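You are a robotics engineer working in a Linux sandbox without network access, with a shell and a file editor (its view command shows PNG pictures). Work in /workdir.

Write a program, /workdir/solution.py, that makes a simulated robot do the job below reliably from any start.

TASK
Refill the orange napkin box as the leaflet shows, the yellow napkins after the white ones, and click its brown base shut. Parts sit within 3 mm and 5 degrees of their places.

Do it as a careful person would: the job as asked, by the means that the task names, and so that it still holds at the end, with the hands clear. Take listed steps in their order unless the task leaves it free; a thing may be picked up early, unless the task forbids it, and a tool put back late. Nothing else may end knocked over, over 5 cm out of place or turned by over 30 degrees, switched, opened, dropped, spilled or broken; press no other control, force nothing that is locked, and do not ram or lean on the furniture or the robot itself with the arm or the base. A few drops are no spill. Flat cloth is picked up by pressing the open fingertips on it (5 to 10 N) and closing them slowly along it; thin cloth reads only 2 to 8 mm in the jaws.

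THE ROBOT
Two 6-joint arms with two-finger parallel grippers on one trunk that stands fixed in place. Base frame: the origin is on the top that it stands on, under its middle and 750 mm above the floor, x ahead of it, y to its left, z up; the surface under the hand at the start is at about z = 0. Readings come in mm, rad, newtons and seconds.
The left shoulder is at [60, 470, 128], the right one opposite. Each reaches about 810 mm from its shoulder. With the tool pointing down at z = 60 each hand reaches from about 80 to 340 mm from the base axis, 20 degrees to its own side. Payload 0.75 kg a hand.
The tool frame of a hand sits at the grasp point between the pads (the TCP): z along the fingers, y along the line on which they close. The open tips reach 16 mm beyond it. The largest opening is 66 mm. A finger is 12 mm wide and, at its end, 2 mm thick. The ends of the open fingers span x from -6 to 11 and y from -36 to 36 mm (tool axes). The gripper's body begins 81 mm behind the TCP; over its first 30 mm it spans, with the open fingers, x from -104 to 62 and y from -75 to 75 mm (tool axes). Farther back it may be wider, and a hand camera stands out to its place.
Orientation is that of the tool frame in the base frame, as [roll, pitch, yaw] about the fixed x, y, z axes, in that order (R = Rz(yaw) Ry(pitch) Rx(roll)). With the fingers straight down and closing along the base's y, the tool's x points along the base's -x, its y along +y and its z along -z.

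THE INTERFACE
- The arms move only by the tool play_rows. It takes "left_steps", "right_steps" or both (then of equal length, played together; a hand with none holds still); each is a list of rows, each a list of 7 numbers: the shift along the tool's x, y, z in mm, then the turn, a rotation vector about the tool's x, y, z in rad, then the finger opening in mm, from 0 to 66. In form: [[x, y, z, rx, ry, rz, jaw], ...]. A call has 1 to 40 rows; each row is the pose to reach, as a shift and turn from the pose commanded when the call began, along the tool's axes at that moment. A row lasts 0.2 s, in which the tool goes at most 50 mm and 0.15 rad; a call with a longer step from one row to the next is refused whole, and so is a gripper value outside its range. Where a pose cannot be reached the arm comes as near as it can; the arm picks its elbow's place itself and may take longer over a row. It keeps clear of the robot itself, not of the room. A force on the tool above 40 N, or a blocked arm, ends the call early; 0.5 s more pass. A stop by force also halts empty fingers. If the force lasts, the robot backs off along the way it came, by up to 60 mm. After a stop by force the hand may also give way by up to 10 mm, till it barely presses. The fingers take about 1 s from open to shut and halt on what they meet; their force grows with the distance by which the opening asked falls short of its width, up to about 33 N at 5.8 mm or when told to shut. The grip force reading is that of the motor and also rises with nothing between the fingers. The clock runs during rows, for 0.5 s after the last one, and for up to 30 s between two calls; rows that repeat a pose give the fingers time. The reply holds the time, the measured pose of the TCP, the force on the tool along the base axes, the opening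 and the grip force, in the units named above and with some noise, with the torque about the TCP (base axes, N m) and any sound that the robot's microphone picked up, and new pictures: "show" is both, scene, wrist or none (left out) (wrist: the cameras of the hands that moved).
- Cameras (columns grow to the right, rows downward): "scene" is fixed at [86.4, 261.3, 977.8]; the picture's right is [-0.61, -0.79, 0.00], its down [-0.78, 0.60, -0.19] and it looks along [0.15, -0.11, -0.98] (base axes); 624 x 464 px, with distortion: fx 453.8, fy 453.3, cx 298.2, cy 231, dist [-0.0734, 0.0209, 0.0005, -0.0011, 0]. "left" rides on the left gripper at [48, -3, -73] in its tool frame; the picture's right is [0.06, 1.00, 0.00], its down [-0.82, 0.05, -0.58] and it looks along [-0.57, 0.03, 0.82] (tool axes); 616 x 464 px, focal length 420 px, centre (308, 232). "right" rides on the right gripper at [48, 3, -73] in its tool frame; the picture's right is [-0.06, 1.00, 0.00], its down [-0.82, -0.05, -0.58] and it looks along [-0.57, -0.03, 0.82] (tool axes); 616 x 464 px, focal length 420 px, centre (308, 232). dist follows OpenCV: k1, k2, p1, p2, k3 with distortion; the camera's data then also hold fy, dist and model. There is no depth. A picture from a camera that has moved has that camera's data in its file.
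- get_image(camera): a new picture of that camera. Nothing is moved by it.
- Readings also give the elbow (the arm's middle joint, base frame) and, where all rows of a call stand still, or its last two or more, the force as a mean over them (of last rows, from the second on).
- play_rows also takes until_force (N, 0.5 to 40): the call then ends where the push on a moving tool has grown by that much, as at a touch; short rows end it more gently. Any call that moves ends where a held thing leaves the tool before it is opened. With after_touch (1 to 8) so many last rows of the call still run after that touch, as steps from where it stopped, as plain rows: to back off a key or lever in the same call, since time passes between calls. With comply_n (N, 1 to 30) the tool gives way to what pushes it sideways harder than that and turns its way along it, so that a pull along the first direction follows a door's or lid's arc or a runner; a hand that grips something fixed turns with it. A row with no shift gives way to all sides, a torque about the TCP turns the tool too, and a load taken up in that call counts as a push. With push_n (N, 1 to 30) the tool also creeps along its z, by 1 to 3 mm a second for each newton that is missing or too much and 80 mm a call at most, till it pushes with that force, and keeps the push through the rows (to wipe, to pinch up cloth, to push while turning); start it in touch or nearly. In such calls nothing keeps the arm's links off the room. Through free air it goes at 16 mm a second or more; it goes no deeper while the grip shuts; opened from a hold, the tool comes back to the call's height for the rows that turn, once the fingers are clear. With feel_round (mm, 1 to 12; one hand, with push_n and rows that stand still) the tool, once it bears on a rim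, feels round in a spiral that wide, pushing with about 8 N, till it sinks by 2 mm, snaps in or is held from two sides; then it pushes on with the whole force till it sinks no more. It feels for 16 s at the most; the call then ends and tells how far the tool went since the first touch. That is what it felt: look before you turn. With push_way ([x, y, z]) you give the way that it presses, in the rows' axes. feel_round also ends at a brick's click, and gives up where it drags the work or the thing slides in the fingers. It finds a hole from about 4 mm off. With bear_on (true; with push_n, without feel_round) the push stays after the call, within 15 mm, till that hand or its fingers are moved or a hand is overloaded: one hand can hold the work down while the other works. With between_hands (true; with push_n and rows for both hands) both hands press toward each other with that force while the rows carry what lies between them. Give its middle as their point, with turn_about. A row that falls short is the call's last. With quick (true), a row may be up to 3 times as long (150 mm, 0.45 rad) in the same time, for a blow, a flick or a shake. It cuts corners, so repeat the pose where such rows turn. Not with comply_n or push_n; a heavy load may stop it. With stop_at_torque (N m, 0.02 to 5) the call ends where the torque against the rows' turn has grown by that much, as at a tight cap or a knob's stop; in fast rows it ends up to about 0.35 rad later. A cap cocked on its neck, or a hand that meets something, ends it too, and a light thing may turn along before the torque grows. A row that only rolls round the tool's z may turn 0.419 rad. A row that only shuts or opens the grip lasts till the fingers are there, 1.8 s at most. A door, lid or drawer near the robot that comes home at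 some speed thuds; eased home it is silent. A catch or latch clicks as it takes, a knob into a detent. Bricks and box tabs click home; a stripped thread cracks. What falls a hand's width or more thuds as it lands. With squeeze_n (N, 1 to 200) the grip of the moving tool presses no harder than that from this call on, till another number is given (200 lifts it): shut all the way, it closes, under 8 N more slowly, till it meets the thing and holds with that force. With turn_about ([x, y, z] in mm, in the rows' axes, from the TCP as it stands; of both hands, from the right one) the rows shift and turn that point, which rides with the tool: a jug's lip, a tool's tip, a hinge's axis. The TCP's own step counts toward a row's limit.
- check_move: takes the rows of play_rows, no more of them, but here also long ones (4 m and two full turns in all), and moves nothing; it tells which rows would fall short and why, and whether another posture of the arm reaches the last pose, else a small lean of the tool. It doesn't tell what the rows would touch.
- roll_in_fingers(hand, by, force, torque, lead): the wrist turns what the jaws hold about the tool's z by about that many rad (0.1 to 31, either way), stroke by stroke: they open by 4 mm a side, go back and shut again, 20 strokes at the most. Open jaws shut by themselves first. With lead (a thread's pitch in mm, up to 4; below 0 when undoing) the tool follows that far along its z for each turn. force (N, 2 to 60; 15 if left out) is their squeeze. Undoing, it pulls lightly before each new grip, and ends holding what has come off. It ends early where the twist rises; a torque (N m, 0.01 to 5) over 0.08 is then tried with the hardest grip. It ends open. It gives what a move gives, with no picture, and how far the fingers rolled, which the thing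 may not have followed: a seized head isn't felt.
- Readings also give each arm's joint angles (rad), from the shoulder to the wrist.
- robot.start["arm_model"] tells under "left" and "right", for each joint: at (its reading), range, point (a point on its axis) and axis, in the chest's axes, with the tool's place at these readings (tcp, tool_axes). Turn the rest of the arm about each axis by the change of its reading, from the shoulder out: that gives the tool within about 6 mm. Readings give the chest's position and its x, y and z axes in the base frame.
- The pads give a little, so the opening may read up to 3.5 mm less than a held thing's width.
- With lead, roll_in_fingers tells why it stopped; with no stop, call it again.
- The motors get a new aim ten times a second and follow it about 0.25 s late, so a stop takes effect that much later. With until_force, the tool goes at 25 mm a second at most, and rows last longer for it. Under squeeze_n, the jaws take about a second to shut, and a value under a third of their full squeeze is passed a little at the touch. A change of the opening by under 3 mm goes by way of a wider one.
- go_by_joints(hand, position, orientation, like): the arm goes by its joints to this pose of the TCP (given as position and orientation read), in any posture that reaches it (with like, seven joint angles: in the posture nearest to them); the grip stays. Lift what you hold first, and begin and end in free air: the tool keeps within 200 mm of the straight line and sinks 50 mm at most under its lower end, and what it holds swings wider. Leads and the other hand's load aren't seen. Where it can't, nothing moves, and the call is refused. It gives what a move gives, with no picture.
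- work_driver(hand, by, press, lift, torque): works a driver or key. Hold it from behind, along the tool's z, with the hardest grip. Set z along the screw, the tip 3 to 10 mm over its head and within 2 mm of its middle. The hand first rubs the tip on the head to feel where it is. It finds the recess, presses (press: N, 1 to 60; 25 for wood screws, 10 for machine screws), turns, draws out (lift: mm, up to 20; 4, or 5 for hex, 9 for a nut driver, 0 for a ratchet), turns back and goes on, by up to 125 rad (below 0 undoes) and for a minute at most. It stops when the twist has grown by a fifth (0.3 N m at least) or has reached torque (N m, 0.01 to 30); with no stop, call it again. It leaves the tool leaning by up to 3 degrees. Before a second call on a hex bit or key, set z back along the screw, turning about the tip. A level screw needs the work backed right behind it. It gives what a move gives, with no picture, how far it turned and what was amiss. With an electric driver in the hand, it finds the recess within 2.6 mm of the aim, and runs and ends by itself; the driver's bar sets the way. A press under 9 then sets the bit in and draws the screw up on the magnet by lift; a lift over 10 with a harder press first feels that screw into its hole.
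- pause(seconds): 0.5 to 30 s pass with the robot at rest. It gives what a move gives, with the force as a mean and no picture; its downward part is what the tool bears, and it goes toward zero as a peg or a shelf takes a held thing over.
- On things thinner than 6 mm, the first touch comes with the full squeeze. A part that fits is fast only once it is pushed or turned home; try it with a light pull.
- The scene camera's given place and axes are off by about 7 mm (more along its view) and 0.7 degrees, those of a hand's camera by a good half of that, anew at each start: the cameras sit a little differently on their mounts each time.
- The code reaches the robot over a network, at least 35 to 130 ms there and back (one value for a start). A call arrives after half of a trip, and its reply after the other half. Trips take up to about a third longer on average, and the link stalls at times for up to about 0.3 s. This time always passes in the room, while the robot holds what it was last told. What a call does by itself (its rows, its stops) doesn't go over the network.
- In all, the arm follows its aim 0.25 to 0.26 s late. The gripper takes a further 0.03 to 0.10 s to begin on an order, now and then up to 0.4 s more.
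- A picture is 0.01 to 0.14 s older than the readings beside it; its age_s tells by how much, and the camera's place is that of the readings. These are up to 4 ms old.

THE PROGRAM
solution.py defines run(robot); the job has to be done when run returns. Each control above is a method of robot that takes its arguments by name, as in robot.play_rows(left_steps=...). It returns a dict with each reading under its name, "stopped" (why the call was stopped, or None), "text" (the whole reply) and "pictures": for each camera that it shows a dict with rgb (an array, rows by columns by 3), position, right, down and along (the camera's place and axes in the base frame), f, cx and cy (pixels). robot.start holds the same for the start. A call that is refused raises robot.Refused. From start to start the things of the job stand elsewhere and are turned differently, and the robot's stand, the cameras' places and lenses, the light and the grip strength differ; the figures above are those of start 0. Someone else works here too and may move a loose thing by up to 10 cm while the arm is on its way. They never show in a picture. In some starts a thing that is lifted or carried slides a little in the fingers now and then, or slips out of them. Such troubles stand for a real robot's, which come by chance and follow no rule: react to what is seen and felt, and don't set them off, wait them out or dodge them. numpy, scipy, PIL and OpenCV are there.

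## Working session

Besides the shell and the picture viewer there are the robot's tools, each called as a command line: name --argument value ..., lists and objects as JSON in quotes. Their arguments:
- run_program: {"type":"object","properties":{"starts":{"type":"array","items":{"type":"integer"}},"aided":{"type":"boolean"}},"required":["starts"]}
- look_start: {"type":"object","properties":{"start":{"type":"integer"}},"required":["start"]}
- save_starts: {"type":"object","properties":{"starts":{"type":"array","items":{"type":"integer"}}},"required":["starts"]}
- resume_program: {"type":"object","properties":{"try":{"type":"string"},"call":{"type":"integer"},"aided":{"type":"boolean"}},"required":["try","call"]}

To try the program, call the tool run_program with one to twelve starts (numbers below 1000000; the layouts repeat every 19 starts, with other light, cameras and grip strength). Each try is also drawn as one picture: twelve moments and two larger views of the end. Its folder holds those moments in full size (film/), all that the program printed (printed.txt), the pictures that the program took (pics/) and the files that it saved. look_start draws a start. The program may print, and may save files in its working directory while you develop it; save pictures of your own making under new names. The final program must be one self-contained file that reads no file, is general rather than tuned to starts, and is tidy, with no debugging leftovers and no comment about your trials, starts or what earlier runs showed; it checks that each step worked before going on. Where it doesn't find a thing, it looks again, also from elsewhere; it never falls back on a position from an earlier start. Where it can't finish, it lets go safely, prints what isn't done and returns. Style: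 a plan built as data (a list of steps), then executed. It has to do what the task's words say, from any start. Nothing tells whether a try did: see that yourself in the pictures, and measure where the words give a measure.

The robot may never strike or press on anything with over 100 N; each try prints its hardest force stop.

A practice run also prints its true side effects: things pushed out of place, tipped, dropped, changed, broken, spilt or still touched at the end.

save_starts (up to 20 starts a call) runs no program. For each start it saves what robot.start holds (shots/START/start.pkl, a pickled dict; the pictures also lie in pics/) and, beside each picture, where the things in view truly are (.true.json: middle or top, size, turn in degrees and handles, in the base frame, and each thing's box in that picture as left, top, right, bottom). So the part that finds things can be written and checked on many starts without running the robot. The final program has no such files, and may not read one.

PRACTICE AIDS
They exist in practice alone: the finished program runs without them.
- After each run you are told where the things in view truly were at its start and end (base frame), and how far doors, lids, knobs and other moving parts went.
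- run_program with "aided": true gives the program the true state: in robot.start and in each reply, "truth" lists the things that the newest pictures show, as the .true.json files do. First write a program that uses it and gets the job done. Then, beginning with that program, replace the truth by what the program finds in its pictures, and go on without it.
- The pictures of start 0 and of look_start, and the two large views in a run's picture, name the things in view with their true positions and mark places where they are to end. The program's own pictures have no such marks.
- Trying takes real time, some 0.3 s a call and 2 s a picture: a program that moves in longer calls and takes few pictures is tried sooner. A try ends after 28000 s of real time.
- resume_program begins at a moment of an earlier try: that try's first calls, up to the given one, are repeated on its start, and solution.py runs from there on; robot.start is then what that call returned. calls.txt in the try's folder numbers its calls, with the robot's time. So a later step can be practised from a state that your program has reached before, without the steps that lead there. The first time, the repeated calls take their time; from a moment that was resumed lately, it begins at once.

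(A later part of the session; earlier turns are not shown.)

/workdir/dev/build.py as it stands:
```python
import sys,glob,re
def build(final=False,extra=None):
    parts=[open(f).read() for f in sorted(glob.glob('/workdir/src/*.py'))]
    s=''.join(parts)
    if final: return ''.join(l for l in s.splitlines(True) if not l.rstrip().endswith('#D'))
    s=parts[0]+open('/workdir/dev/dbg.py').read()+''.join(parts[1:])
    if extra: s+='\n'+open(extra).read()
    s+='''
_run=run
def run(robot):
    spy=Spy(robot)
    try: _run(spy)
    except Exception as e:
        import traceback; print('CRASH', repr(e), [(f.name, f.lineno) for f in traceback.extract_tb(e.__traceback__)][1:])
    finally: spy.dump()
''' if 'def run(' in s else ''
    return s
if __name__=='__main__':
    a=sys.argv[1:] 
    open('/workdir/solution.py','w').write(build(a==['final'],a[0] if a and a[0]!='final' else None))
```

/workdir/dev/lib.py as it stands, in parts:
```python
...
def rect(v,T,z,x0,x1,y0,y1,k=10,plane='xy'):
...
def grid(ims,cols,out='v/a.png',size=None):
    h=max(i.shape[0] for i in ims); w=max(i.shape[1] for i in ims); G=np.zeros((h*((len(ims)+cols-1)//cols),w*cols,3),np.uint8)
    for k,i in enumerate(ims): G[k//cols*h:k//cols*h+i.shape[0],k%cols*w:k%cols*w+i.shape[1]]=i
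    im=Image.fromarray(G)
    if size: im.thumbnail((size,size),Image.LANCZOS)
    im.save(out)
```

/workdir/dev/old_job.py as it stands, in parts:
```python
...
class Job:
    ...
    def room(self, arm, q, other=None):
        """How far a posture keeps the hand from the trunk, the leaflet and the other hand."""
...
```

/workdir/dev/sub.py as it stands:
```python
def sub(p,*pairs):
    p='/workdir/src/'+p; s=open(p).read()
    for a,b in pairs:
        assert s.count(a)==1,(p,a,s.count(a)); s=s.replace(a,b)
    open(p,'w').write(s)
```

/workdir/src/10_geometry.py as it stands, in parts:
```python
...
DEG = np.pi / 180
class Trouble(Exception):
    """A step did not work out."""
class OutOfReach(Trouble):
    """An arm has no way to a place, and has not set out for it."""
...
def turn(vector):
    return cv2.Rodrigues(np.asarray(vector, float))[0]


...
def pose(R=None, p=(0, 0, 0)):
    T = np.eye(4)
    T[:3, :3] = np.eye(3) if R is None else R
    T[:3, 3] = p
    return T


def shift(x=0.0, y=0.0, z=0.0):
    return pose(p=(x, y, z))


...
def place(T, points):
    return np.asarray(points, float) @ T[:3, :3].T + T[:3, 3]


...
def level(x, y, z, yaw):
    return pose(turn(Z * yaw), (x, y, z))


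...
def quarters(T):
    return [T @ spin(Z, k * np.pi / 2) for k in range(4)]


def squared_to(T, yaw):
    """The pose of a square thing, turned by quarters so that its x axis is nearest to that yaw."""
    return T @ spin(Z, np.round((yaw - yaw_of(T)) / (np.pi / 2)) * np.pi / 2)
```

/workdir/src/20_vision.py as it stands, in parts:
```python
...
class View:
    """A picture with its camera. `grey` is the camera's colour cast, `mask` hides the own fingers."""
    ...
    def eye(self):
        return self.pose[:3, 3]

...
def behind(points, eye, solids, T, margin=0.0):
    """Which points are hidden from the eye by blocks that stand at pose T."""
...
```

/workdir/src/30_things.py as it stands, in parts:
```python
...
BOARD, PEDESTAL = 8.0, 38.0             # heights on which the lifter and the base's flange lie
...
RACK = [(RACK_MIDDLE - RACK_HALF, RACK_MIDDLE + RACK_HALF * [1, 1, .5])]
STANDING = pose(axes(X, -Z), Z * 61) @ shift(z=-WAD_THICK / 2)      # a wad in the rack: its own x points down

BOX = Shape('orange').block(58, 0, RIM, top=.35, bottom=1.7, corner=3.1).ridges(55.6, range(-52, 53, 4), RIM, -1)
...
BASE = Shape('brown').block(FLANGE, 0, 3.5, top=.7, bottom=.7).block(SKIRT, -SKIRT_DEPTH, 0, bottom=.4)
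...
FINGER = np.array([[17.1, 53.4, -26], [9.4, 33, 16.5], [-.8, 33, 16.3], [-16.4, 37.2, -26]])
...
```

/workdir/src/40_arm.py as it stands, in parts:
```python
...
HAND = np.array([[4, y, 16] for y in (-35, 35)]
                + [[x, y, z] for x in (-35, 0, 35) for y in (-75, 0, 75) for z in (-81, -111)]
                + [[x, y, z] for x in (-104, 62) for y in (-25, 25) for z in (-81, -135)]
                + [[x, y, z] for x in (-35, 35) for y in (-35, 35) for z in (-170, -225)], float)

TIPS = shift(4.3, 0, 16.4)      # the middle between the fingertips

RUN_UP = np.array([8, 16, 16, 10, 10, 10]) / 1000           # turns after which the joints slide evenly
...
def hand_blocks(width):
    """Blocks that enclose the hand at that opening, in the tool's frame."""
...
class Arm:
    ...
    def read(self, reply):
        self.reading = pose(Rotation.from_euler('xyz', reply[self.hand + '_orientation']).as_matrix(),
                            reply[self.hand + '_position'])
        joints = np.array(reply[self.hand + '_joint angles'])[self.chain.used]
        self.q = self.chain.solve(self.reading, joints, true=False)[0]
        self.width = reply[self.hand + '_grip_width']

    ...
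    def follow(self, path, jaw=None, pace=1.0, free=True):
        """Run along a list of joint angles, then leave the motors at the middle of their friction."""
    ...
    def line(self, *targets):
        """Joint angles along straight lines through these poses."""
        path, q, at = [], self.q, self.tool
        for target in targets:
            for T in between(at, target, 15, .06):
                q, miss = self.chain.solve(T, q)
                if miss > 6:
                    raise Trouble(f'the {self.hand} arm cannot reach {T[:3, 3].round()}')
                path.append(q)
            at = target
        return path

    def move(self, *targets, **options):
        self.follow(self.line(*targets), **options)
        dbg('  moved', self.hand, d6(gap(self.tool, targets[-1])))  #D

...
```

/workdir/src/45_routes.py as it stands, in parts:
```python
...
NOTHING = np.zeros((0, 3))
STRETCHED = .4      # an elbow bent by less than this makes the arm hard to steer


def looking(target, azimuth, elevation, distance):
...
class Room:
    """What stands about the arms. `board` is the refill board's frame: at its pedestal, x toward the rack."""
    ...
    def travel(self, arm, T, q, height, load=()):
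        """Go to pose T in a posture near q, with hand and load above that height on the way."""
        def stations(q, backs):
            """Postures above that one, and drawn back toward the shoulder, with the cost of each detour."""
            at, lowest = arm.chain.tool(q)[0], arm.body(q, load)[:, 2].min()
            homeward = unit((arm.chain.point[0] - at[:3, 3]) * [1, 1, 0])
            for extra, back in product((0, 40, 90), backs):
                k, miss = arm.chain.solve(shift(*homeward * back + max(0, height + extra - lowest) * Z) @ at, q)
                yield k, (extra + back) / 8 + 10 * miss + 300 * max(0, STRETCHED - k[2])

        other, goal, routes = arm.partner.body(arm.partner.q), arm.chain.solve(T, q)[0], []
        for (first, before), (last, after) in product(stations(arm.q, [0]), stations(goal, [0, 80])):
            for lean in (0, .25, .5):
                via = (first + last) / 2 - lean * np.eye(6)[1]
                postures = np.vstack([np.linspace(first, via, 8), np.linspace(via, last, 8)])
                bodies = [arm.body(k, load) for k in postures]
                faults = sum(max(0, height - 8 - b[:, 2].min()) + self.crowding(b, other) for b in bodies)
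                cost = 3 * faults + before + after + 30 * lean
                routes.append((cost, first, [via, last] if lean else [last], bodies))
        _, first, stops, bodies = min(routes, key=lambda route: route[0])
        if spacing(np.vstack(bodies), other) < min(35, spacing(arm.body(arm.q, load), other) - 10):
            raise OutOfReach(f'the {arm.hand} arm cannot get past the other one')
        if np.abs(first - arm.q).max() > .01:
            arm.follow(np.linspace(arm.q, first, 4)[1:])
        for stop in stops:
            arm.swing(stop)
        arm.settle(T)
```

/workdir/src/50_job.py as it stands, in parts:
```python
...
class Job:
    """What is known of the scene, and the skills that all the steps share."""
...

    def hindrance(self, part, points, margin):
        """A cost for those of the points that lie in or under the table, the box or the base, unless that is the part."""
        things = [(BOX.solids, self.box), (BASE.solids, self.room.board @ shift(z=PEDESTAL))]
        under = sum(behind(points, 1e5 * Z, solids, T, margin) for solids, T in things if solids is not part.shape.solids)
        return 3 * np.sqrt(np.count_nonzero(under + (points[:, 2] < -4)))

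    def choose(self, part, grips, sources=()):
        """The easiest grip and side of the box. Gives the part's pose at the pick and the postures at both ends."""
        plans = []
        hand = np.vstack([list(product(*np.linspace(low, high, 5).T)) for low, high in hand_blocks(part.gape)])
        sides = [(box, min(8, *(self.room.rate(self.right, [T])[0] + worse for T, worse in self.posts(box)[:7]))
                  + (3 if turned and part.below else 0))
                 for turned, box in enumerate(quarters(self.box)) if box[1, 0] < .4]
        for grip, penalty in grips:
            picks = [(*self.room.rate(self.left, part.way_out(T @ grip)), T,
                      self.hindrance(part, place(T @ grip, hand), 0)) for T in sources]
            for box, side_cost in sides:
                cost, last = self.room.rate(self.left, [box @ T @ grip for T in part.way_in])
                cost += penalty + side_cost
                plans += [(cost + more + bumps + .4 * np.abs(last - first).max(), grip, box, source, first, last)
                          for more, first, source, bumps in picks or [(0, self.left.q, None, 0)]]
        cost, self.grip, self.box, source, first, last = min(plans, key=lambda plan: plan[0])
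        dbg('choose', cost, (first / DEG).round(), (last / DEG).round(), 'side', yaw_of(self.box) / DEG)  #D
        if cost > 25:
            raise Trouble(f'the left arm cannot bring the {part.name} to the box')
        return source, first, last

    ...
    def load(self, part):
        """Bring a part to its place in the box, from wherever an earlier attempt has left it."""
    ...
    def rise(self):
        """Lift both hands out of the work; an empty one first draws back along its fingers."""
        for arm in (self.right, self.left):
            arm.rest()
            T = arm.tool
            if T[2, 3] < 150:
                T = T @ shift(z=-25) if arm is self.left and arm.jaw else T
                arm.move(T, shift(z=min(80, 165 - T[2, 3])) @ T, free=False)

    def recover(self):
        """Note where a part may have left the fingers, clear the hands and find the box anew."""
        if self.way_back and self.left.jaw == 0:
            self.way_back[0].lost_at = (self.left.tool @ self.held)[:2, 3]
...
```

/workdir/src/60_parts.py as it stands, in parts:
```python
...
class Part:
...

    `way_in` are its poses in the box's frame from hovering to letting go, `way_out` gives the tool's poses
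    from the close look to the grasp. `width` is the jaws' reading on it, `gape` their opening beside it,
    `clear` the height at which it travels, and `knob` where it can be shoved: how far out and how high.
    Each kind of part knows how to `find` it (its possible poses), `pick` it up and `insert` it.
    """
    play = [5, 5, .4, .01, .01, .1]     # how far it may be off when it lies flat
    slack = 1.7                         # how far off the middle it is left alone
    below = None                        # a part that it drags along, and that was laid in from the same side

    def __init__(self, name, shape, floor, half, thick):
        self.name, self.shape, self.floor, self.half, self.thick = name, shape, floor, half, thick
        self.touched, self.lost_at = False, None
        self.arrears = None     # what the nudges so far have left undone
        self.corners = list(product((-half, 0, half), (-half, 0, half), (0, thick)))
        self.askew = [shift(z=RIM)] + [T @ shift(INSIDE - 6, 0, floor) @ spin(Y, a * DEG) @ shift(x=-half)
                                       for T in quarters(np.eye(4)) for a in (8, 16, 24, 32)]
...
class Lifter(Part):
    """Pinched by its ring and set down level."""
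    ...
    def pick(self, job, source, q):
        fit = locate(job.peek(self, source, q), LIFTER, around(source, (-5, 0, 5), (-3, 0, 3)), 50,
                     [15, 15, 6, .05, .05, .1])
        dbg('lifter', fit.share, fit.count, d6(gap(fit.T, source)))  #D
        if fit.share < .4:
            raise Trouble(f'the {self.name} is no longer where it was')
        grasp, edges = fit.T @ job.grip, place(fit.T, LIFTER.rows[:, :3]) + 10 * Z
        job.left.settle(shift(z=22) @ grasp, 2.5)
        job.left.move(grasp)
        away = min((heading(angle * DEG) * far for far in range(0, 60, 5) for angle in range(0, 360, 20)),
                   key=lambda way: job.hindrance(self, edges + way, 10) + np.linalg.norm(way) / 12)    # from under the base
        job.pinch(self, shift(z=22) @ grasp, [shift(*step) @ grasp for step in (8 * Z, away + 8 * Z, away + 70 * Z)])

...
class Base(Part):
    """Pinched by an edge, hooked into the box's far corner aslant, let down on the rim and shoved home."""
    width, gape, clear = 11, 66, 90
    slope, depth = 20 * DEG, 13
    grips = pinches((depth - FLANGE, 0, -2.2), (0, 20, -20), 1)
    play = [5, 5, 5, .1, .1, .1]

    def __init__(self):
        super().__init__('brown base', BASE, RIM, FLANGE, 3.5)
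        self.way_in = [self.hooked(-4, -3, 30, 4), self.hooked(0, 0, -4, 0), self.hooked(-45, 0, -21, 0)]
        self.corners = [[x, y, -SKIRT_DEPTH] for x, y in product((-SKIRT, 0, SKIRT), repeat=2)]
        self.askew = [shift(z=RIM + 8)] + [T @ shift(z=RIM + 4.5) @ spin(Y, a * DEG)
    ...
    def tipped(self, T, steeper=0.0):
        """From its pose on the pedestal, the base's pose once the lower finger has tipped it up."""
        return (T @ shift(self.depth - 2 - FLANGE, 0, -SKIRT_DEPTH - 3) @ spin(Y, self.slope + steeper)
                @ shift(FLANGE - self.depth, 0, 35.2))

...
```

View /workdir/v/a.png

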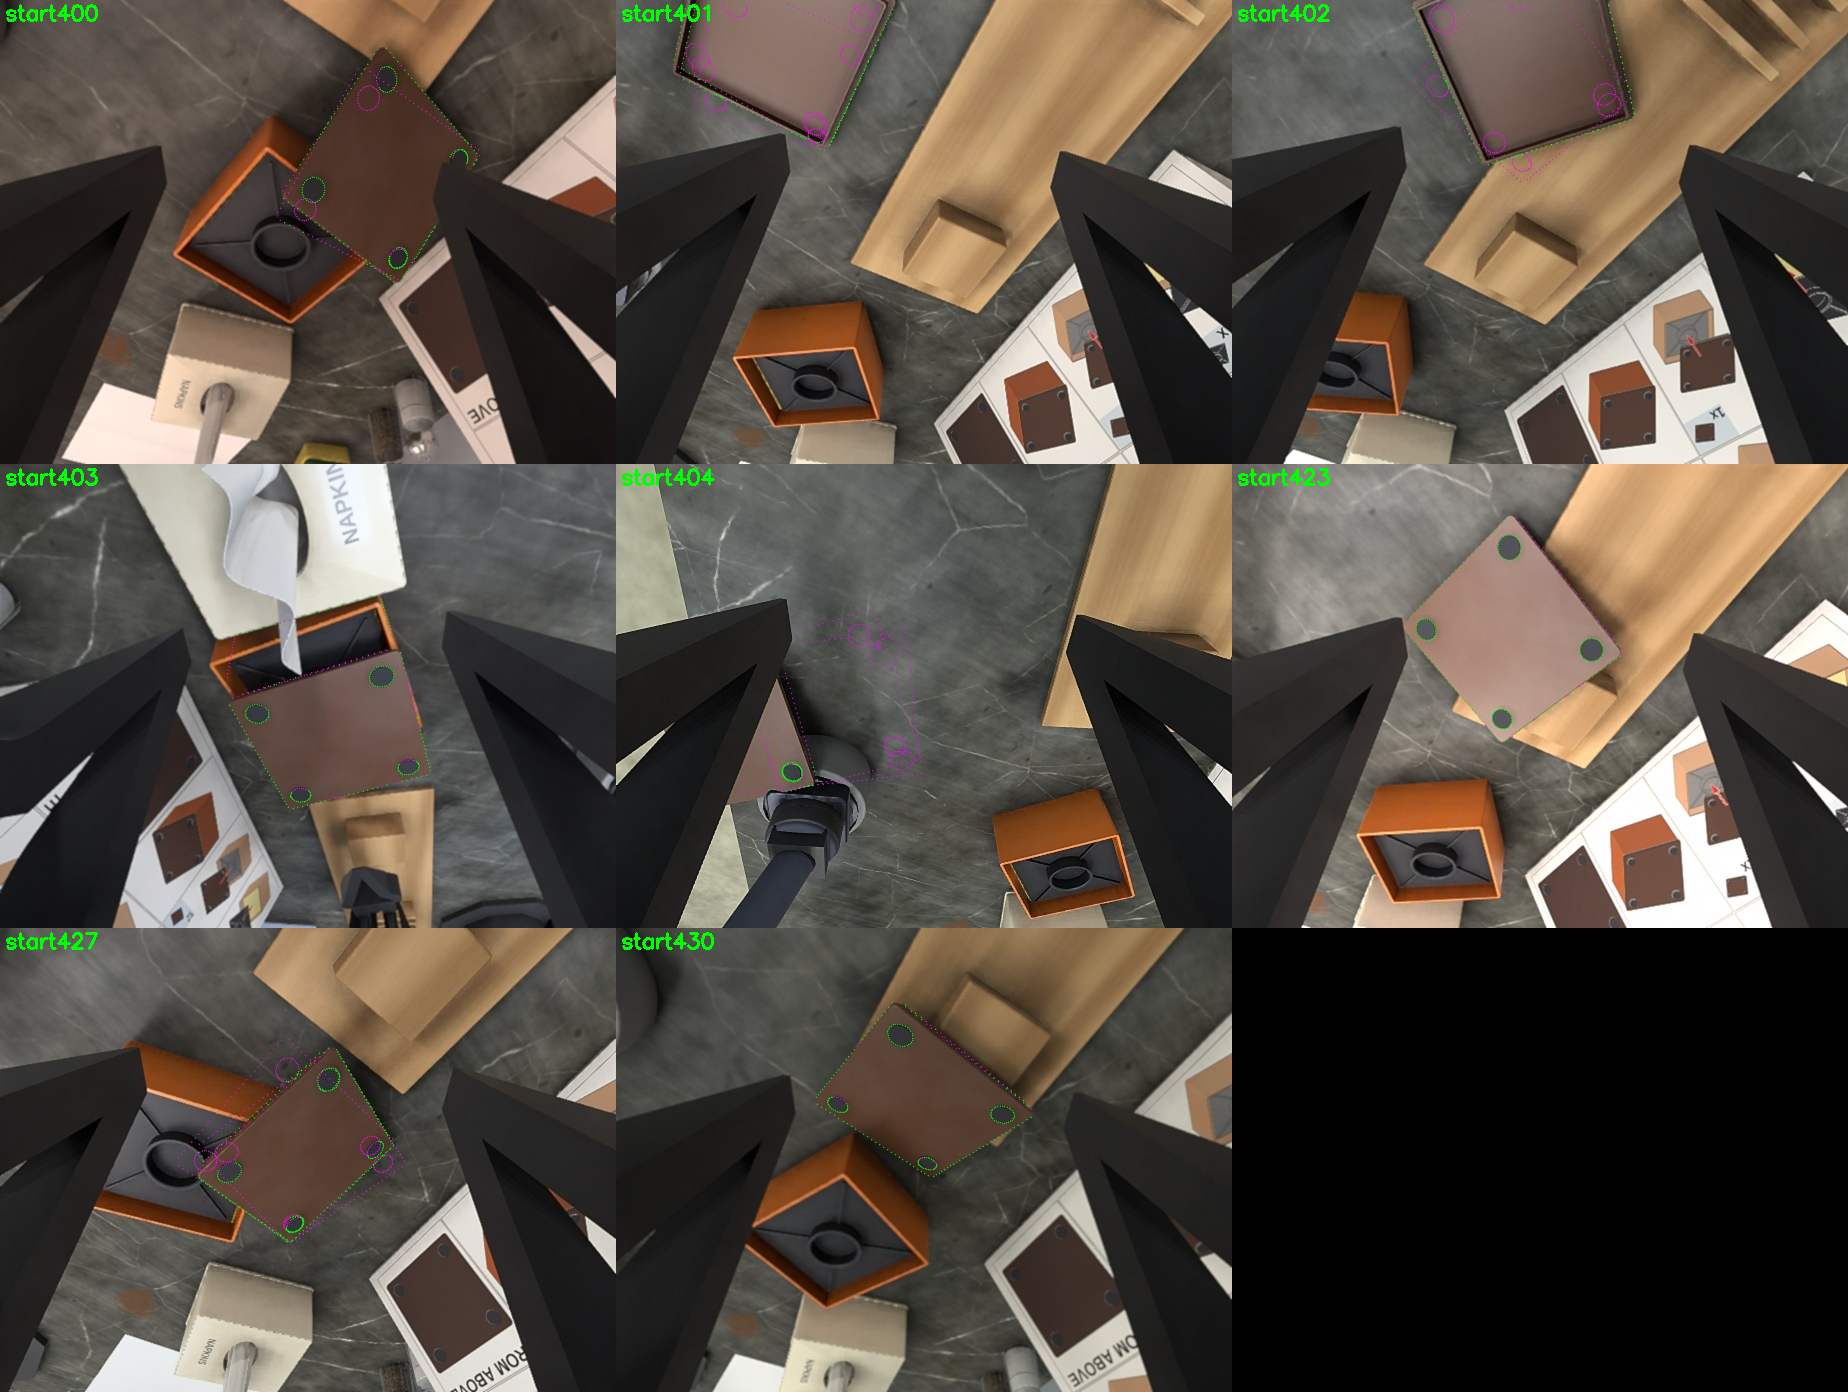

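```bash
cd /workdir && python3 - <<'EOF'
import json
for t in json.load(open('shots/0/pics/000_scene.true.json')) if isinstance(json.load(open('shots/0/pics/000_scene.true.json')),list) else json.load(open('shots/0/pics/000_scene.true.json'))['things']:
    if 'board' in t['name'] or 'brown' in t['name']: print(t)
EOF
cat > /tmp/t7.py <<'EOF'
exec(open('/workdir/dev/lib.py').read())
start,log=pickle.load(open('runs/030_start402/log.pkl','rb'))
r=log[222][2]; v=View(r['pictures']['left']); 
b=[t for t in start['truth'] if 'brown' in t['name']][0]
T=level(*b['centre'][:2],0,(b['yaw']+180)*DEG)
grid([rect(v,T,38,-90,90,-90,90,4),rect(v,T,8,-90,90,-90,90,4)],2)
EOF
python3 /tmp/t7.py
```

```text
{'name': 'brown snap base', 'centre': [326.0, 152.0, 36.0], 'size': [119.0, 119.0, 14.0], 'yaw': -91.0, 'tilt': 0, 'foot_top_z': [30.0, 43.0], 'box': [237, 162, 313, 235]}
{'name': 'refill board', 'centre': [330.0, 294.0, 19.0], 'size': [420.0, 140.0, 38.0], 'yaw': -91.0, 'tilt': 0, 'foot_top_z': [0.0, 38.0], 'box': [132, 161, 319, 323]}
```

View /workdir/v/a.png

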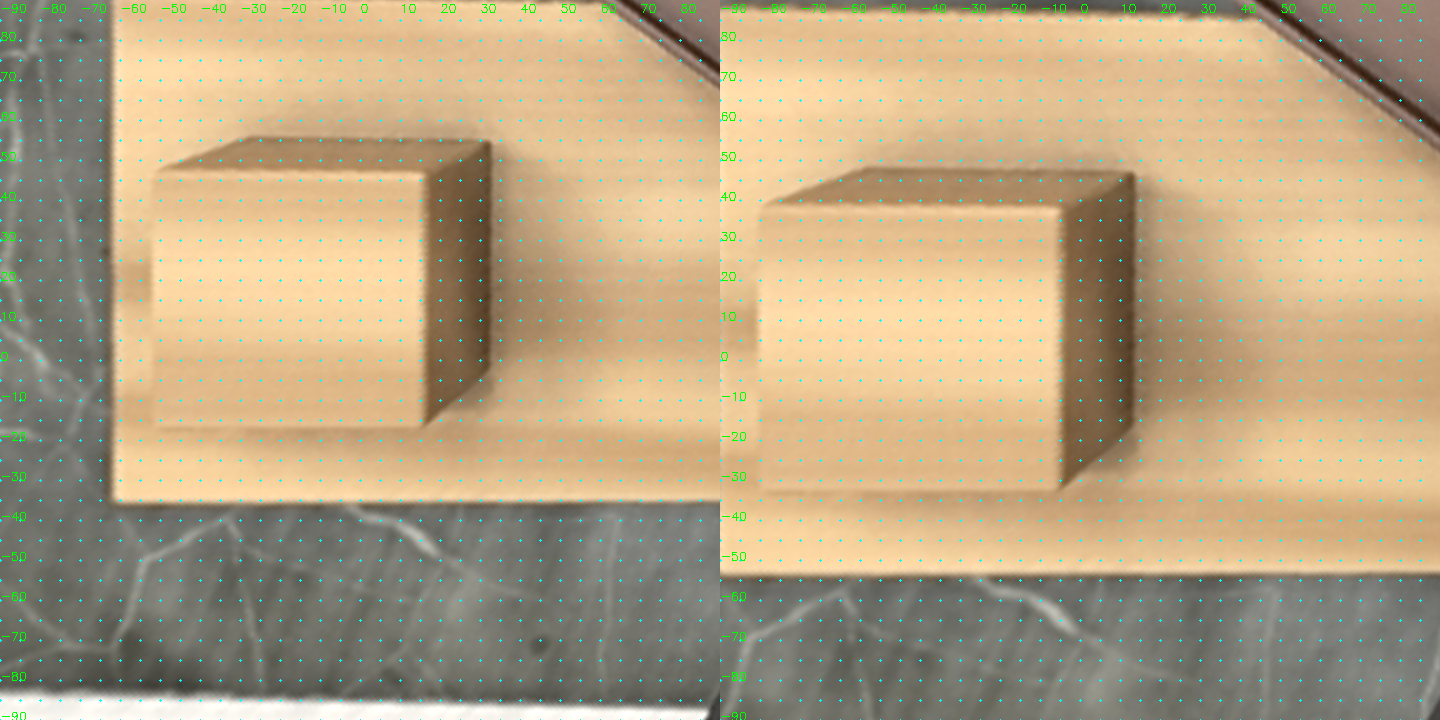

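```bash
cd /workdir && export OMP_NUM_THREADS=1 OPENBLAS_NUM_THREADS=1 && cat > /tmp/e.py <<'EOF'
exec(open('/workdir/dev/sub.py').read())
sub('30_things.py',
('''STANDING = pose''','''STAND = [((-68, -70, 0), (352, 70, BOARD)), ((-35, -33, 0), (35, 33, PEDESTAL))]
STANDING = pose'''))
s=open('/workdir/src/50_job.py').read()
a=s.index("    def hindrance(self"); b=s.index("    def choose(self")
s=s[:a]+'''    def hindrance(self, part, points, margin):
        """A cost for the points that lie in or under the table, the box, the refill board or another part on it."""
        things = [(BOX.solids, self.box), (STAND, self.room.board)]
        if part.shape is not BASE:
            things.append((BASE.solids, self.room.board @ shift(z=PEDESTAL)))
        under = sum(behind(points, 1e5 * Z, solids, T, margin) for solids, T in things)
        return 1.5 * np.count_nonzero(under + (points[:, 2] < -margin - 6))

'''+s[b:]
open('/workdir/src/50_job.py','w').write(s)
sub('50_job.py',("place(T @ grip, hand), 0))","place(T @ grip, hand), -2))"),
("""                arm.move(T, shift(z=min(80, 165 - T[2, 3])) @ T, free=False)
""","""                try:
                    arm.move(T, shift(z=min(80, 165 - T[2, 3])) @ T, free=False)
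                except OutOfReach:
                    arm.follow([arm.q - .2 * SHOULDER], free=False)
"""))
sub('45_routes.py',("via = (first + last) / 2 - lean * np.eye(6)[1]","via = (first + last) / 2 - lean * SHOULDER"),
("STRETCHED = .4      # an elbow bent by less than this makes the arm hard to steer\n","STRETCHED = .4              # an elbow bent by less than this makes the arm hard to steer\nSHOULDER = np.eye(6)[1]     # the joint that lowers the whole arm\n"))
sub('40_arm.py',("raise Trouble(f'the {self.hand} arm cannot reach","raise OutOfReach(f'the {self.hand} arm cannot reach"))
sub('60_parts.py',("LIFTER.rows[:, :3]) + 10 * Z","LIFTER.rows[:, :3]) + 25 * Z"))
EOF
python3 /tmp/e.py; cat > /tmp/t8.py <<'EOF'
exec(open('/workdir/dev/lib.py').read())
import types
np.set_printoptions(precision=0,suppress=True,linewidth=220)
L=pickle.load(open('dev/layouts.pkl','rb'))
def show(tag,part,box,board,sources):
    j=types.SimpleNamespace(box=box,room=Room(board))
    hand = np.vstack([list(product(*np.linspace(low, high, 5).T)) for low, high in hand_blocks(part.gape)])
    H=np.array([[Job.hindrance(j,part,place(T@g,hand),-2) for g,_ in part.grips] for T in sources])
    print(tag,' | '.join(' '.join('%d'%x for x in h) for h in H))
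B,Li=Base(),Lifter()
for k,(b,by,ba,bay,li,liy,f) in enumerate(L[:8]):
    board=squared_to(level(*ba[:2],0,bay*DEG),np.pi/2); box=level(*b[:2],0,by*DEG)
    show('base%d'%k,B,box,board,[B.tipped(T) for T in quarters(board@shift(z=38))])
    show('lift%d'%k,Li,box,board,quarters(level(*li[:2],8,liy*DEG)))
for s,p,rv in ((423,[202.7,188.7,26.6],[-3,-20.4,-13.1]),(430,[243,32.4,29.5],[21.1,-2.4,-12.1]),(427,[291.4,3.4,45.3],[4.3,31.9,60.5]),(400,[319.5,41.4,39.5],[-17.9,31.9,72.5]),(404,[-68.3,75.2,29.8],[-23.5,-8.7,25.5])):
    start,log=pickle.load(open('runs/030_start%d/log.pkl'%s,'rb'))
    t={x['name']:x for x in start['truth']}; ba=t['brown snap base']; b=t['orange napkin box']
    board=squared_to(level(*ba['centre'][:2],0,ba['yaw']*DEG),np.pi/2); box=level(*b['centre'][:2],0,b['yaw']*DEG)
    show('drop%d'%s,B,box,board,[B.tipped(T) for T in quarters(pose(turn(np.array(rv)*DEG),p))])
EOF
python3 /tmp/t8.py
```

```text
base0 13 12 10 18 12 12 | 0 0 0 0 0 0 | 0 0 4 3 3 4 | 0 0 0 0 0 0
lift0 0 0 0 0 0 0 0 0 0 15 15 16 | 0 0 0 0 0 0 0 0 0 10 12 12 | 0 0 0 0 0 0 0 0 0 15 15 15 | 0 0 0 0 0 0 0 0 0 16 18 13
base1 24 16 18 19 24 7 | 0 0 0 0 0 0 | 0 0 4 3 3 4 | 0 0 0 0 0 0
lift1 6 3 4 4 1 1 12 3 9 28 16 39 | 0 0 0 0 0 0 0 0 0 10 10 13 | 0 4 0 0 3 0 0 6 0 15 24 15 | 0 0 1 0 0 0 0 0 7 21 22 40
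base2 21 34 7 15 51 51 | 0 0 0 0 0 0 | 0 0 4 3 3 4 | 0 0 0 0 0 0
lift2 0 0 0 0 0 0 0 0 0 15 15 15 | 0 0 0 0 0 0 0 0 0 15 16 15 | 0 0 0 0 0 0 0 0 0 21 18 19 | 0 0 0 0 0 0 0 0 0 15 15 15
base3 7 18 0 7 15 15 | 0 0 0 0 0 0 | 0 0 4 3 3 4 | 0 0 0 0 0 0
lift3 4 0 6 3 0 3 6 0 9 24 15 31 | 0 0 0 0 0 0 0 0 0 15 15 15 | 4 4 0 3 3 0 6 9 0 22 31 15 | 0 0 0 0 0 0 0 1 1 19 30 30
base4 43 39 34 39 28 19 | 0 0 0 0 0 0 | 0 0 4 3 3 4 | 0 0 0 0 0 0
lift4 0 0 0 0 0 0 0 0 0 9 15 7 | 0 0 0 0 0 0 0 0 0 15 12 16 | 0 0 0 0 0 0 0 0 0 9 7 10 | 0 0 0 0 0 0 0 0 0 7 7 12
base5 28 28 10 22 30 19 | 0 0 0 0 0 0 | 0 0 4 3 3 4 | 0 0 0 0 0 0
lift5 0 0 0 0 0 0 0 0 0 15 15 13 | 0 0 0 0 0 0 0 0 0 19 19 15 | 0 0 0 0 0 0 0 0 0 15 16 16 | 0 0 0 0 0 0 0 0 0 15 13 15
base6 54 60 22 39 49 39 | 0 0 0 0 0 0 | 0 0 4 3 3 4 | 0 0 0 0 0 0
lift6 6 4 3 3 1 1 9 9 1 33 42 16 | 0 1 0 0 0 0 0 6 0 22 31 19 | 0 0 4 0 0 3 0 0 4 15 15 19 | 0 0 0 0 0 0 0 0 0 12 15 10
base7 21 21 12 21 21 19 | 0 0 0 0 0 0 | 0 0 4 3 3 4 | 0 0 0 0 0 0
lift7 0 0 0 0 0 0 0 0 0 15 15 15 | 0 0 0 0 0 0 0 0 0 15 15 15 | 0 0 0 0 0 0 0 0 0 19 19 18 | 0 0 0 0 0 0 0 0 0 16 15 18
drop423 337 337 337 337 337 337 | 10 16 7 10 22 45 | 96 99 97 97 103 106 | 67 43 112 85 33 27
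drop430 16 6 49 25 3 3 | 369 370 358 367 351 351 | 7 18 3 3 24 46 | 54 54 63 60 60 64
drop427 61 60 57 55 61 63 | 90 66 154 118 45 24 | 162 177 138 174 181 199 | 6 4 10 7 0 3
drop400 54 54 64 58 52 54 | 24 7 67 30 4 0 | 361 364 360 364 367 361 | 0 9 1 0 9 36
drop404 10 28 1 6 36 67 | 0 0 0 0 0 0 | 9 0 31 10 0 0 | 361 360 369 367 351 342
```

```bash
cd /workdir && export OMP_NUM_THREADS=1 OPENBLAS_NUM_THREADS=1 && cat > /tmp/e.py <<'EOF'
exec(open('/workdir/dev/sub.py').read())
sub('50_job.py',
("return 1.5 * np.count_nonzero(under + (points[:, 2] < -margin - 6))","return part.care * np.sqrt(np.count_nonzero(under + (points[:, 2] < -4)))"),
("hand = np.vstack([list(product(*np.linspace(low, high, 5).T)) for low, high in hand_blocks(part.gape)])",
 "hand = np.vstack([HAND] + [list(product(*np.linspace(*block, 4).T)) for block in hand_blocks(part.gape)[1:]])"))
sub('60_parts.py',
("    below = None  ","    care = 3                            # how much a crowded grip counts against it\n    below = None  "),
("    width, gape, clear = 11, 66, 90\n","    width, gape, clear, care = 11, 66, 90, 25\n"))
EOF
python3 /tmp/e.py; sed -i 's/    hand = np.vstack.*/    hand = np.vstack([HAND] + [list(product(*np.linspace(*block, 4).T)) for block in hand_blocks(part.gape)[1:]])/' /tmp/t8.py; python3 /tmp/t8.py;  python3 dev/dry.py - > /tmp/dry_after.txt 2>&1; diff /tmp/dry_before.txt /tmp/dry_after.txt | cut -c1-220
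```

```text
base0 43 43 25 25 35 35 | 0 0 0 0 0 0 | 0 0 35 35 35 35 | 0 0 0 0 0 0
lift0 0 0 0 0 0 0 0 0 0 8 8 8 | 0 0 0 0 0 0 0 0 0 7 7 7 | 0 0 0 0 0 0 0 0 0 8 8 8 | 0 0 0 0 0 0 0 0 0 8 8 7
base1 50 55 43 55 50 35 | 0 0 0 0 0 0 | 0 0 35 35 35 35 | 0 0 0 0 0 0
lift1 5 3 3 4 3 3 5 3 5 10 9 11 | 0 0 0 0 0 0 0 0 0 7 7 7 | 0 4 0 0 4 0 0 4 0 8 10 8 | 0 0 0 0 0 0 0 0 4 9 7 11
base2 55 61 0 25 96 90 | 0 0 0 0 0 0 | 0 0 35 35 35 35 | 0 0 0 0 0 0
lift2 0 0 0 0 0 0 0 0 0 8 8 8 | 0 0 0 0 0 0 0 0 0 8 8 8 | 0 0 0 0 0 0 0 0 0 9 9 9 | 0 0 0 0 0 0 0 0 0 8 8 8
base3 0 25 0 0 43 43 | 0 0 0 0 0 0 | 0 0 35 35 35 35 | 0 0 0 0 0 0
lift3 4 0 4 4 0 4 4 0 4 10 8 10 | 0 0 0 0 0 0 0 0 0 8 8 8 | 4 4 0 4 4 0 4 4 0 10 10 8 | 0 0 0 0 0 0 0 0 0 9 10 10
base4 96 96 75 90 61 55 | 0 0 0 0 0 0 | 0 0 35 35 35 35 | 0 0 0 0 0 0
lift4 0 0 0 0 0 0 0 0 0 6 8 6 | 0 0 0 0 0 0 0 0 0 7 7 8 | 0 0 0 0 0 0 0 0 0 6 6 6 | 0 0 0 0 0 0 0 0 0 6 6 7
base5 66 66 35 35 61 61 | 0 0 0 0 0 0 | 0 0 35 35 35 35 | 0 0 0 0 0 0
lift5 0 0 0 0 0 0 0 0 0 8 8 7 | 0 0 0 0 0 0 0 0 0 8 9 8 | 0 0 0 0 0 0 0 0 0 7 8 8 | 0 0 0 0 0 0 0 0 0 8 7 8
base6 103 100 55 70 90 82 | 0 0 0 0 0 0 | 0 0 35 35 35 35 | 0 0 0 0 0 0
lift6 4 3 3 4 3 3 4 5 3 10 11 9 | 0 3 0 0 0 0 0 3 0 9 9 8 | 0 0 4 0 0 4 0 0 4 8 8 9 | 0 0 0 0 0 0 0 0 0 7 8 7
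base7 50 50 35 43 43 43 | 0 0 0 0 0 0 | 0 0 35 35 35 35 | 0 0 0 0 0 0
lift7 0 0 0 0 0 0 0 0 0 8 8 8 | 0 0 0 0 0 0 0 0 0 8 8 8 | 0 0 0 0 0 0 0 0 0 9 9 8 | 0 0 0 0 0 0 0 0 0 8 8 8
drop423 241 241 235 235 242 242 | 35 43 35 50 66 75 | 150 154 147 145 147 152 | 111 103 145 139 82 82
drop430 43 43 86 75 25 25 | 259 263 257 258 252 250 | 35 43 25 25 66 79 | 117 117 114 117 119 117
drop427 111 117 108 111 114 114 | 122 106 162 150 79 61 | 171 175 165 167 185 188 | 43 35 55 50 0 25
drop400 114 114 122 119 111 117 | 43 0 106 66 0 0 | 262 262 261 261 257 257 | 0 0 25 0 35 50
drop404 50 55 25 25 90 106 | 0 0 0 0 0 0 | 25 0 55 35 0 0 | 261 258 264 263 254 253
1,4c1,4
<  0 (305,-72) arm 92 w:l/trave.swing trunk 207 s:r/trave.swing leaf 9 w:l/trave.swing rack 1 b:l/settl.follo elbow 25 s | 280/37/0 330/36/0 280/49/0  g1@-119 g0@-119 g2@-119 
<  1 (273,-48) arm 92 w:l/trave.swing trunk 168 l:l/trave.follo leaf -20 l:l/move.follo rack 2 b:l/settl.follo elbow 25 s | 280/37/0 330/36/0 280/49/0  g1@-103 g1@-103 g0@-103 
<  2 (208,-71) arm 92 w:l/trave.swing trunk 104 l:r/settl.follo leaf -11 b:l/move.follo rack 1 b:l/settl.follo elbow 25 s | 280/37/0 330/36/0 280/49/0  g1@-144 g0@-144 g2@-144 
<  3 (221,-128) arm 92 w:l/trave.swing trunk 81 y:l/move.follo leaf 0 b:l/move.follo rack 1 b:l/settl.follo elbow 25 s | 280/37/0 330/36/0 280/49/0  g1@-60 g0@-60 g2@-151 
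---
>  0 (305,-72) arm 92 w:l/trave.swing trunk 100 b:l/move.follo leaf 9 w:l/trave.swing rack 28 l:l/move.follo elbow 25 s | 280/37/0 330/36/0 280/49/0  g1@-119 g0@-119 g5@-29 
>  1 (273,-48) arm 92 w:l/trave.swing trunk 168 l:l/trave.follo leaf -18 l:l/move.follo rack 2 b:l/settl.follo elbow 25 s | 280/37/0 330/36/0 280/49/0  g1@-103 g1@-103 g0@-103 
>  2 (208,-71) arm 92 w:l/trave.swing trunk 69 b:l/move.follo leaf 5 b:l/settl.follo rack 4 b:l/settl.follo elbow 25 s | 280/37/0 330/36/0 280/49/0  g1@-144 g0@-144 g1@-53 
>  3 (221,-128) arm 83 b:l/trave.swing trunk 74 b:l/move.follo leaf 5 b:l/move.follo rack 4 b:l/settl.follo elbow 25 s | 280/37/0 330/36/0 280/49/0  g1@-60 g0@-60 g1@-60 
7c7
<  6 (270,-95) arm 86 b:l/trave.swing trunk 75 y:l/move.follo leaf -18 l:l/move.follo rack 2 b:l/settl.follo elbow 25 s | 280/37/0 330/36/0 280/49/0  g0@-55 g0@-55 g1@-55 
---
>  6 (270,-95) arm 86 b:l/trave.swing trunk 75 y:l/move.follo leaf -17 l:l/move.follo rack 2 b:l/settl.follo elbow 25 s | 280/37/0 330/36/0 280/49/0  g0@-55 g0@-55 g1@-55 
13,15c13,15
< 12 (229,-112) arm 89 l:l/settl.follo trunk 77 l:l/trave.follo leaf 5 w:l/trave.swing rack 1 b:l/settl.follo elbow 25 s | 280/37/0 330/36/-20 280/49/0  g1@-121 g0@-31 g2@-121 
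< 13 (259,-107) arm 92 w:l/trave.swing trunk 161 l:l/trave.follo leaf 4 b:l/move.follo rack 1 b:l/settl.follo elbow 25 s | 280/37/0 330/36/0 280/49/0  g1@-125 g1@-125 g2@-125 
< 14 (339,-72) arm 92 w:l/trave.swing trunk 226 s:r/trave.swing leaf -12 y:l/move.follo rack 1 b:l/settl.follo elbow 25 s | 280/37/0 330/36/0 280/49/0  g3@-112 g0@-112 g2@-112 
---
> 12 (229,-112) arm 89 l:l/settl.follo trunk 77 l:l/trave.follo leaf -1 b:l/move.follo rack 3 b:l/settl.follo elbow 25 s | 280/37/0 330/36/-20 280/49/0  g1@-121 g0@-31 g0@-121 
> 13 (259,-107) arm 92 w:l/trave.swing trunk 161 l:l/trave.follo leaf -37 b:l/move.follo rack 4 b:l/settl.follo elbow 25 s | 280/37/0 330/36/0 280/49/0  g1@-125 g1@-125 g0@-125 
> 14 (339,-72) arm 92 w:l/trave.swing trunk 101 b:l/settl.follo leaf -12 y:l/move.follo rack 33 l:l/move.follo elbow 25 s | 280/37/0 330/36/0 280/49/-20  g3@-112 g0@-112 g5@-22 
19c19
< 18 (268,-55) arm 92 w:l/trave.swing trunk 108 b:l/trave.follo leaf -11 l:l/move.follo rack 28 l:l/move.follo elbow 25 s | 280/37/0 330/36/0 280/49/0  g1@-128 g0@-128 g5@-38 
---
> 18 (268,-55) arm 92 w:l/trave.swing trunk 108 b:l/trave.follo leaf -9 l:l/move.follo rack 28 l:l/move.follo elbow 25 s | 280/37/0 330/36/0 280/49/0  g1@-128 g0@-128 g5@-38 
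```

```bash
cd /workdir && export OMP_NUM_THREADS=1 OPENBLAS_NUM_THREADS=1 && cat > /tmp/e.py <<'EOF'
exec(open('/workdir/dev/sub.py').read())
sub('50_job.py',
("        hand = np.vstack([HAND] + [list(product(*np.linspace(*block, 4).T)) for block in hand_blocks(part.gape)[1:]])\n",""),
("place(T @ grip, hand), -2))","place(T @ grip, OPEN_HAND), 0))"))
sub('40_arm.py',
("\nTIPS = shift(4.3","OPEN_HAND = np.vstack([HAND] + [edge * [1, side, 1] for edge in np.linspace(FINGER[:2], FINGER[[1, 3]], 6)\n                                for side in (1, -1)])\n\nTIPS = shift(4.3"))
EOF
python3 /tmp/e.py; sed -i 's/    hand = np.vstack.*/    hand = OPEN_HAND/; s/hand),-2)/hand),0)/' /tmp/t8.py; python3 /tmp/t8.py;  python3 dev/dry.py - > /tmp/dry_after.txt 2>&1; diff /tmp/dry_before.txt /tmp/dry_after.txt | cut -c1-220
```

```text
base0 43 43 25 25 35 43 | 0 0 0 0 0 0 | 0 0 0 0 0 0 | 0 0 0 0 0 0
lift0 0 0 0 0 0 0 0 0 0 0 0 0 | 0 0 0 0 0 0 0 0 0 0 0 0 | 0 0 0 0 0 0 0 0 0 0 0 0 | 0 0 0 0 0 0 0 0 0 4 3 3
base1 50 50 50 50 35 35 | 0 0 0 0 0 0 | 0 0 0 0 0 0 | 0 0 0 0 0 0
lift1 0 0 0 0 0 0 4 0 4 4 0 4 | 0 0 0 0 0 0 0 0 0 0 0 0 | 0 0 0 0 0 0 0 0 0 0 0 0 | 0 0 0 0 0 0 0 0 3 4 4 5
base2 43 43 0 25 55 55 | 0 0 0 0 0 0 | 0 0 0 0 0 0 | 0 0 0 0 0 0
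lift2 0 0 0 0 0 0 0 0 0 0 0 0 | 0 0 0 0 0 0 0 0 0 0 0 0 | 0 0 0 0 0 0 0 0 0 4 3 4 | 0 0 0 0 0 0 0 0 0 0 0 0
base3 0 25 0 0 43 43 | 0 0 0 0 0 0 | 0 0 0 0 0 0 | 0 0 0 0 0 0
lift3 0 0 0 0 0 0 0 0 3 0 0 3 | 0 0 0 0 0 0 0 0 0 0 0 0 | 0 0 0 0 0 0 0 3 0 0 3 0 | 0 0 0 0 0 0 0 0 0 4 3 3
base4 61 61 50 50 50 43 | 0 0 0 0 0 0 | 0 0 0 0 0 0 | 0 0 0 0 0 0
lift4 0 0 0 0 0 0 0 0 0 0 0 0 | 0 0 0 0 0 0 0 0 0 3 4 0 | 0 0 0 0 0 0 0 0 0 0 0 0 | 0 0 0 0 0 0 0 0 0 0 0 0
base5 50 43 35 35 43 43 | 0 0 0 0 0 0 | 0 0 0 0 0 0 | 0 0 0 0 0 0
lift5 0 0 0 0 0 0 0 0 0 0 0 0 | 0 0 0 0 0 0 0 0 0 0 3 0 | 0 0 0 0 0 0 0 0 0 0 0 3 | 0 0 0 0 0 0 0 0 0 0 0 0
base6 55 55 35 43 50 50 | 0 0 0 0 0 0 | 0 0 0 0 0 0 | 0 0 0 0 0 0
lift6 0 0 0 0 0 0 3 3 0 3 5 0 | 0 0 0 0 0 0 0 3 0 3 3 4 | 0 0 0 0 0 0 0 0 0 0 0 0 | 0 0 0 0 0 0 0 0 0 0 0 0
base7 50 55 35 43 55 50 | 0 0 0 0 0 0 | 0 0 0 0 0 0 | 0 0 0 0 0 0
lift7 0 0 0 0 0 0 0 0 0 0 0 0 | 0 0 0 0 0 0 0 0 0 0 0 0 | 0 0 0 0 0 0 0 0 0 3 4 0 | 0 0 0 0 0 0 0 0 0 0 0 0
drop423 103 103 96 96 103 103 | 0 0 0 0 35 43 | 50 50 55 66 66 55 | 43 50 55 70 0 0
drop430 0 0 43 35 0 0 | 111 127 111 119 114 108 | 0 0 0 0 35 43 | 43 43 43 50 50 43
drop427 43 43 50 61 50 35 | 70 50 82 82 43 35 | 82 93 70 82 93 93 | 0 0 0 0 0 25
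drop400 43 43 43 50 43 43 | 35 0 61 43 0 0 | 114 114 114 114 114 114 | 0 0 0 0 35 43
drop404 25 25 0 0 50 61 | 0 0 0 0 0 0 | 0 0 43 25 0 0 | 111 108 114 111 111 106
2c2
<  1 (273,-48) arm 92 w:l/trave.swing trunk 168 l:l/trave.follo leaf -20 l:l/move.follo rack 2 b:l/settl.follo elbow 25 s | 280/37/0 330/36/0 280/49/0  g1@-103 g1@-103 g0@-103 
---
>  1 (273,-48) arm 92 w:l/trave.swing trunk 168 l:l/trave.follo leaf -18 l:l/move.follo rack 2 b:l/settl.follo elbow 25 s | 280/37/0 330/36/0 280/49/0  g1@-103 g1@-103 g0@-103 
7c7
<  6 (270,-95) arm 86 b:l/trave.swing trunk 75 y:l/move.follo leaf -18 l:l/move.follo rack 2 b:l/settl.follo elbow 25 s | 280/37/0 330/36/0 280/49/0  g0@-55 g0@-55 g1@-55 
---
>  6 (270,-95) arm 86 b:l/trave.swing trunk 75 y:l/move.follo leaf -17 l:l/move.follo rack 2 b:l/settl.follo elbow 25 s | 280/37/0 330/36/0 280/49/0  g0@-55 g0@-55 g1@-55 
19c19
< 18 (268,-55) arm 92 w:l/trave.swing trunk 108 b:l/trave.follo leaf -11 l:l/move.follo rack 28 l:l/move.follo elbow 25 s | 280/37/0 330/36/0 280/49/0  g1@-128 g0@-128 g5@-38 
---
> 18 (268,-55) arm 92 w:l/trave.swing trunk 108 b:l/trave.follo leaf -9 l:l/move.follo rack 28 l:l/move.follo elbow 25 s | 280/37/0 330/36/0 280/49/0  g1@-128 g0@-128 g5@-38 
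```

```bash
cd /workdir && python3 dev/build.py && awk 'length>120 && !/#D$/ {print FILENAME": "FNR": "length}' src/*.py
```

```text
src/60_parts.py: 175: 124
```

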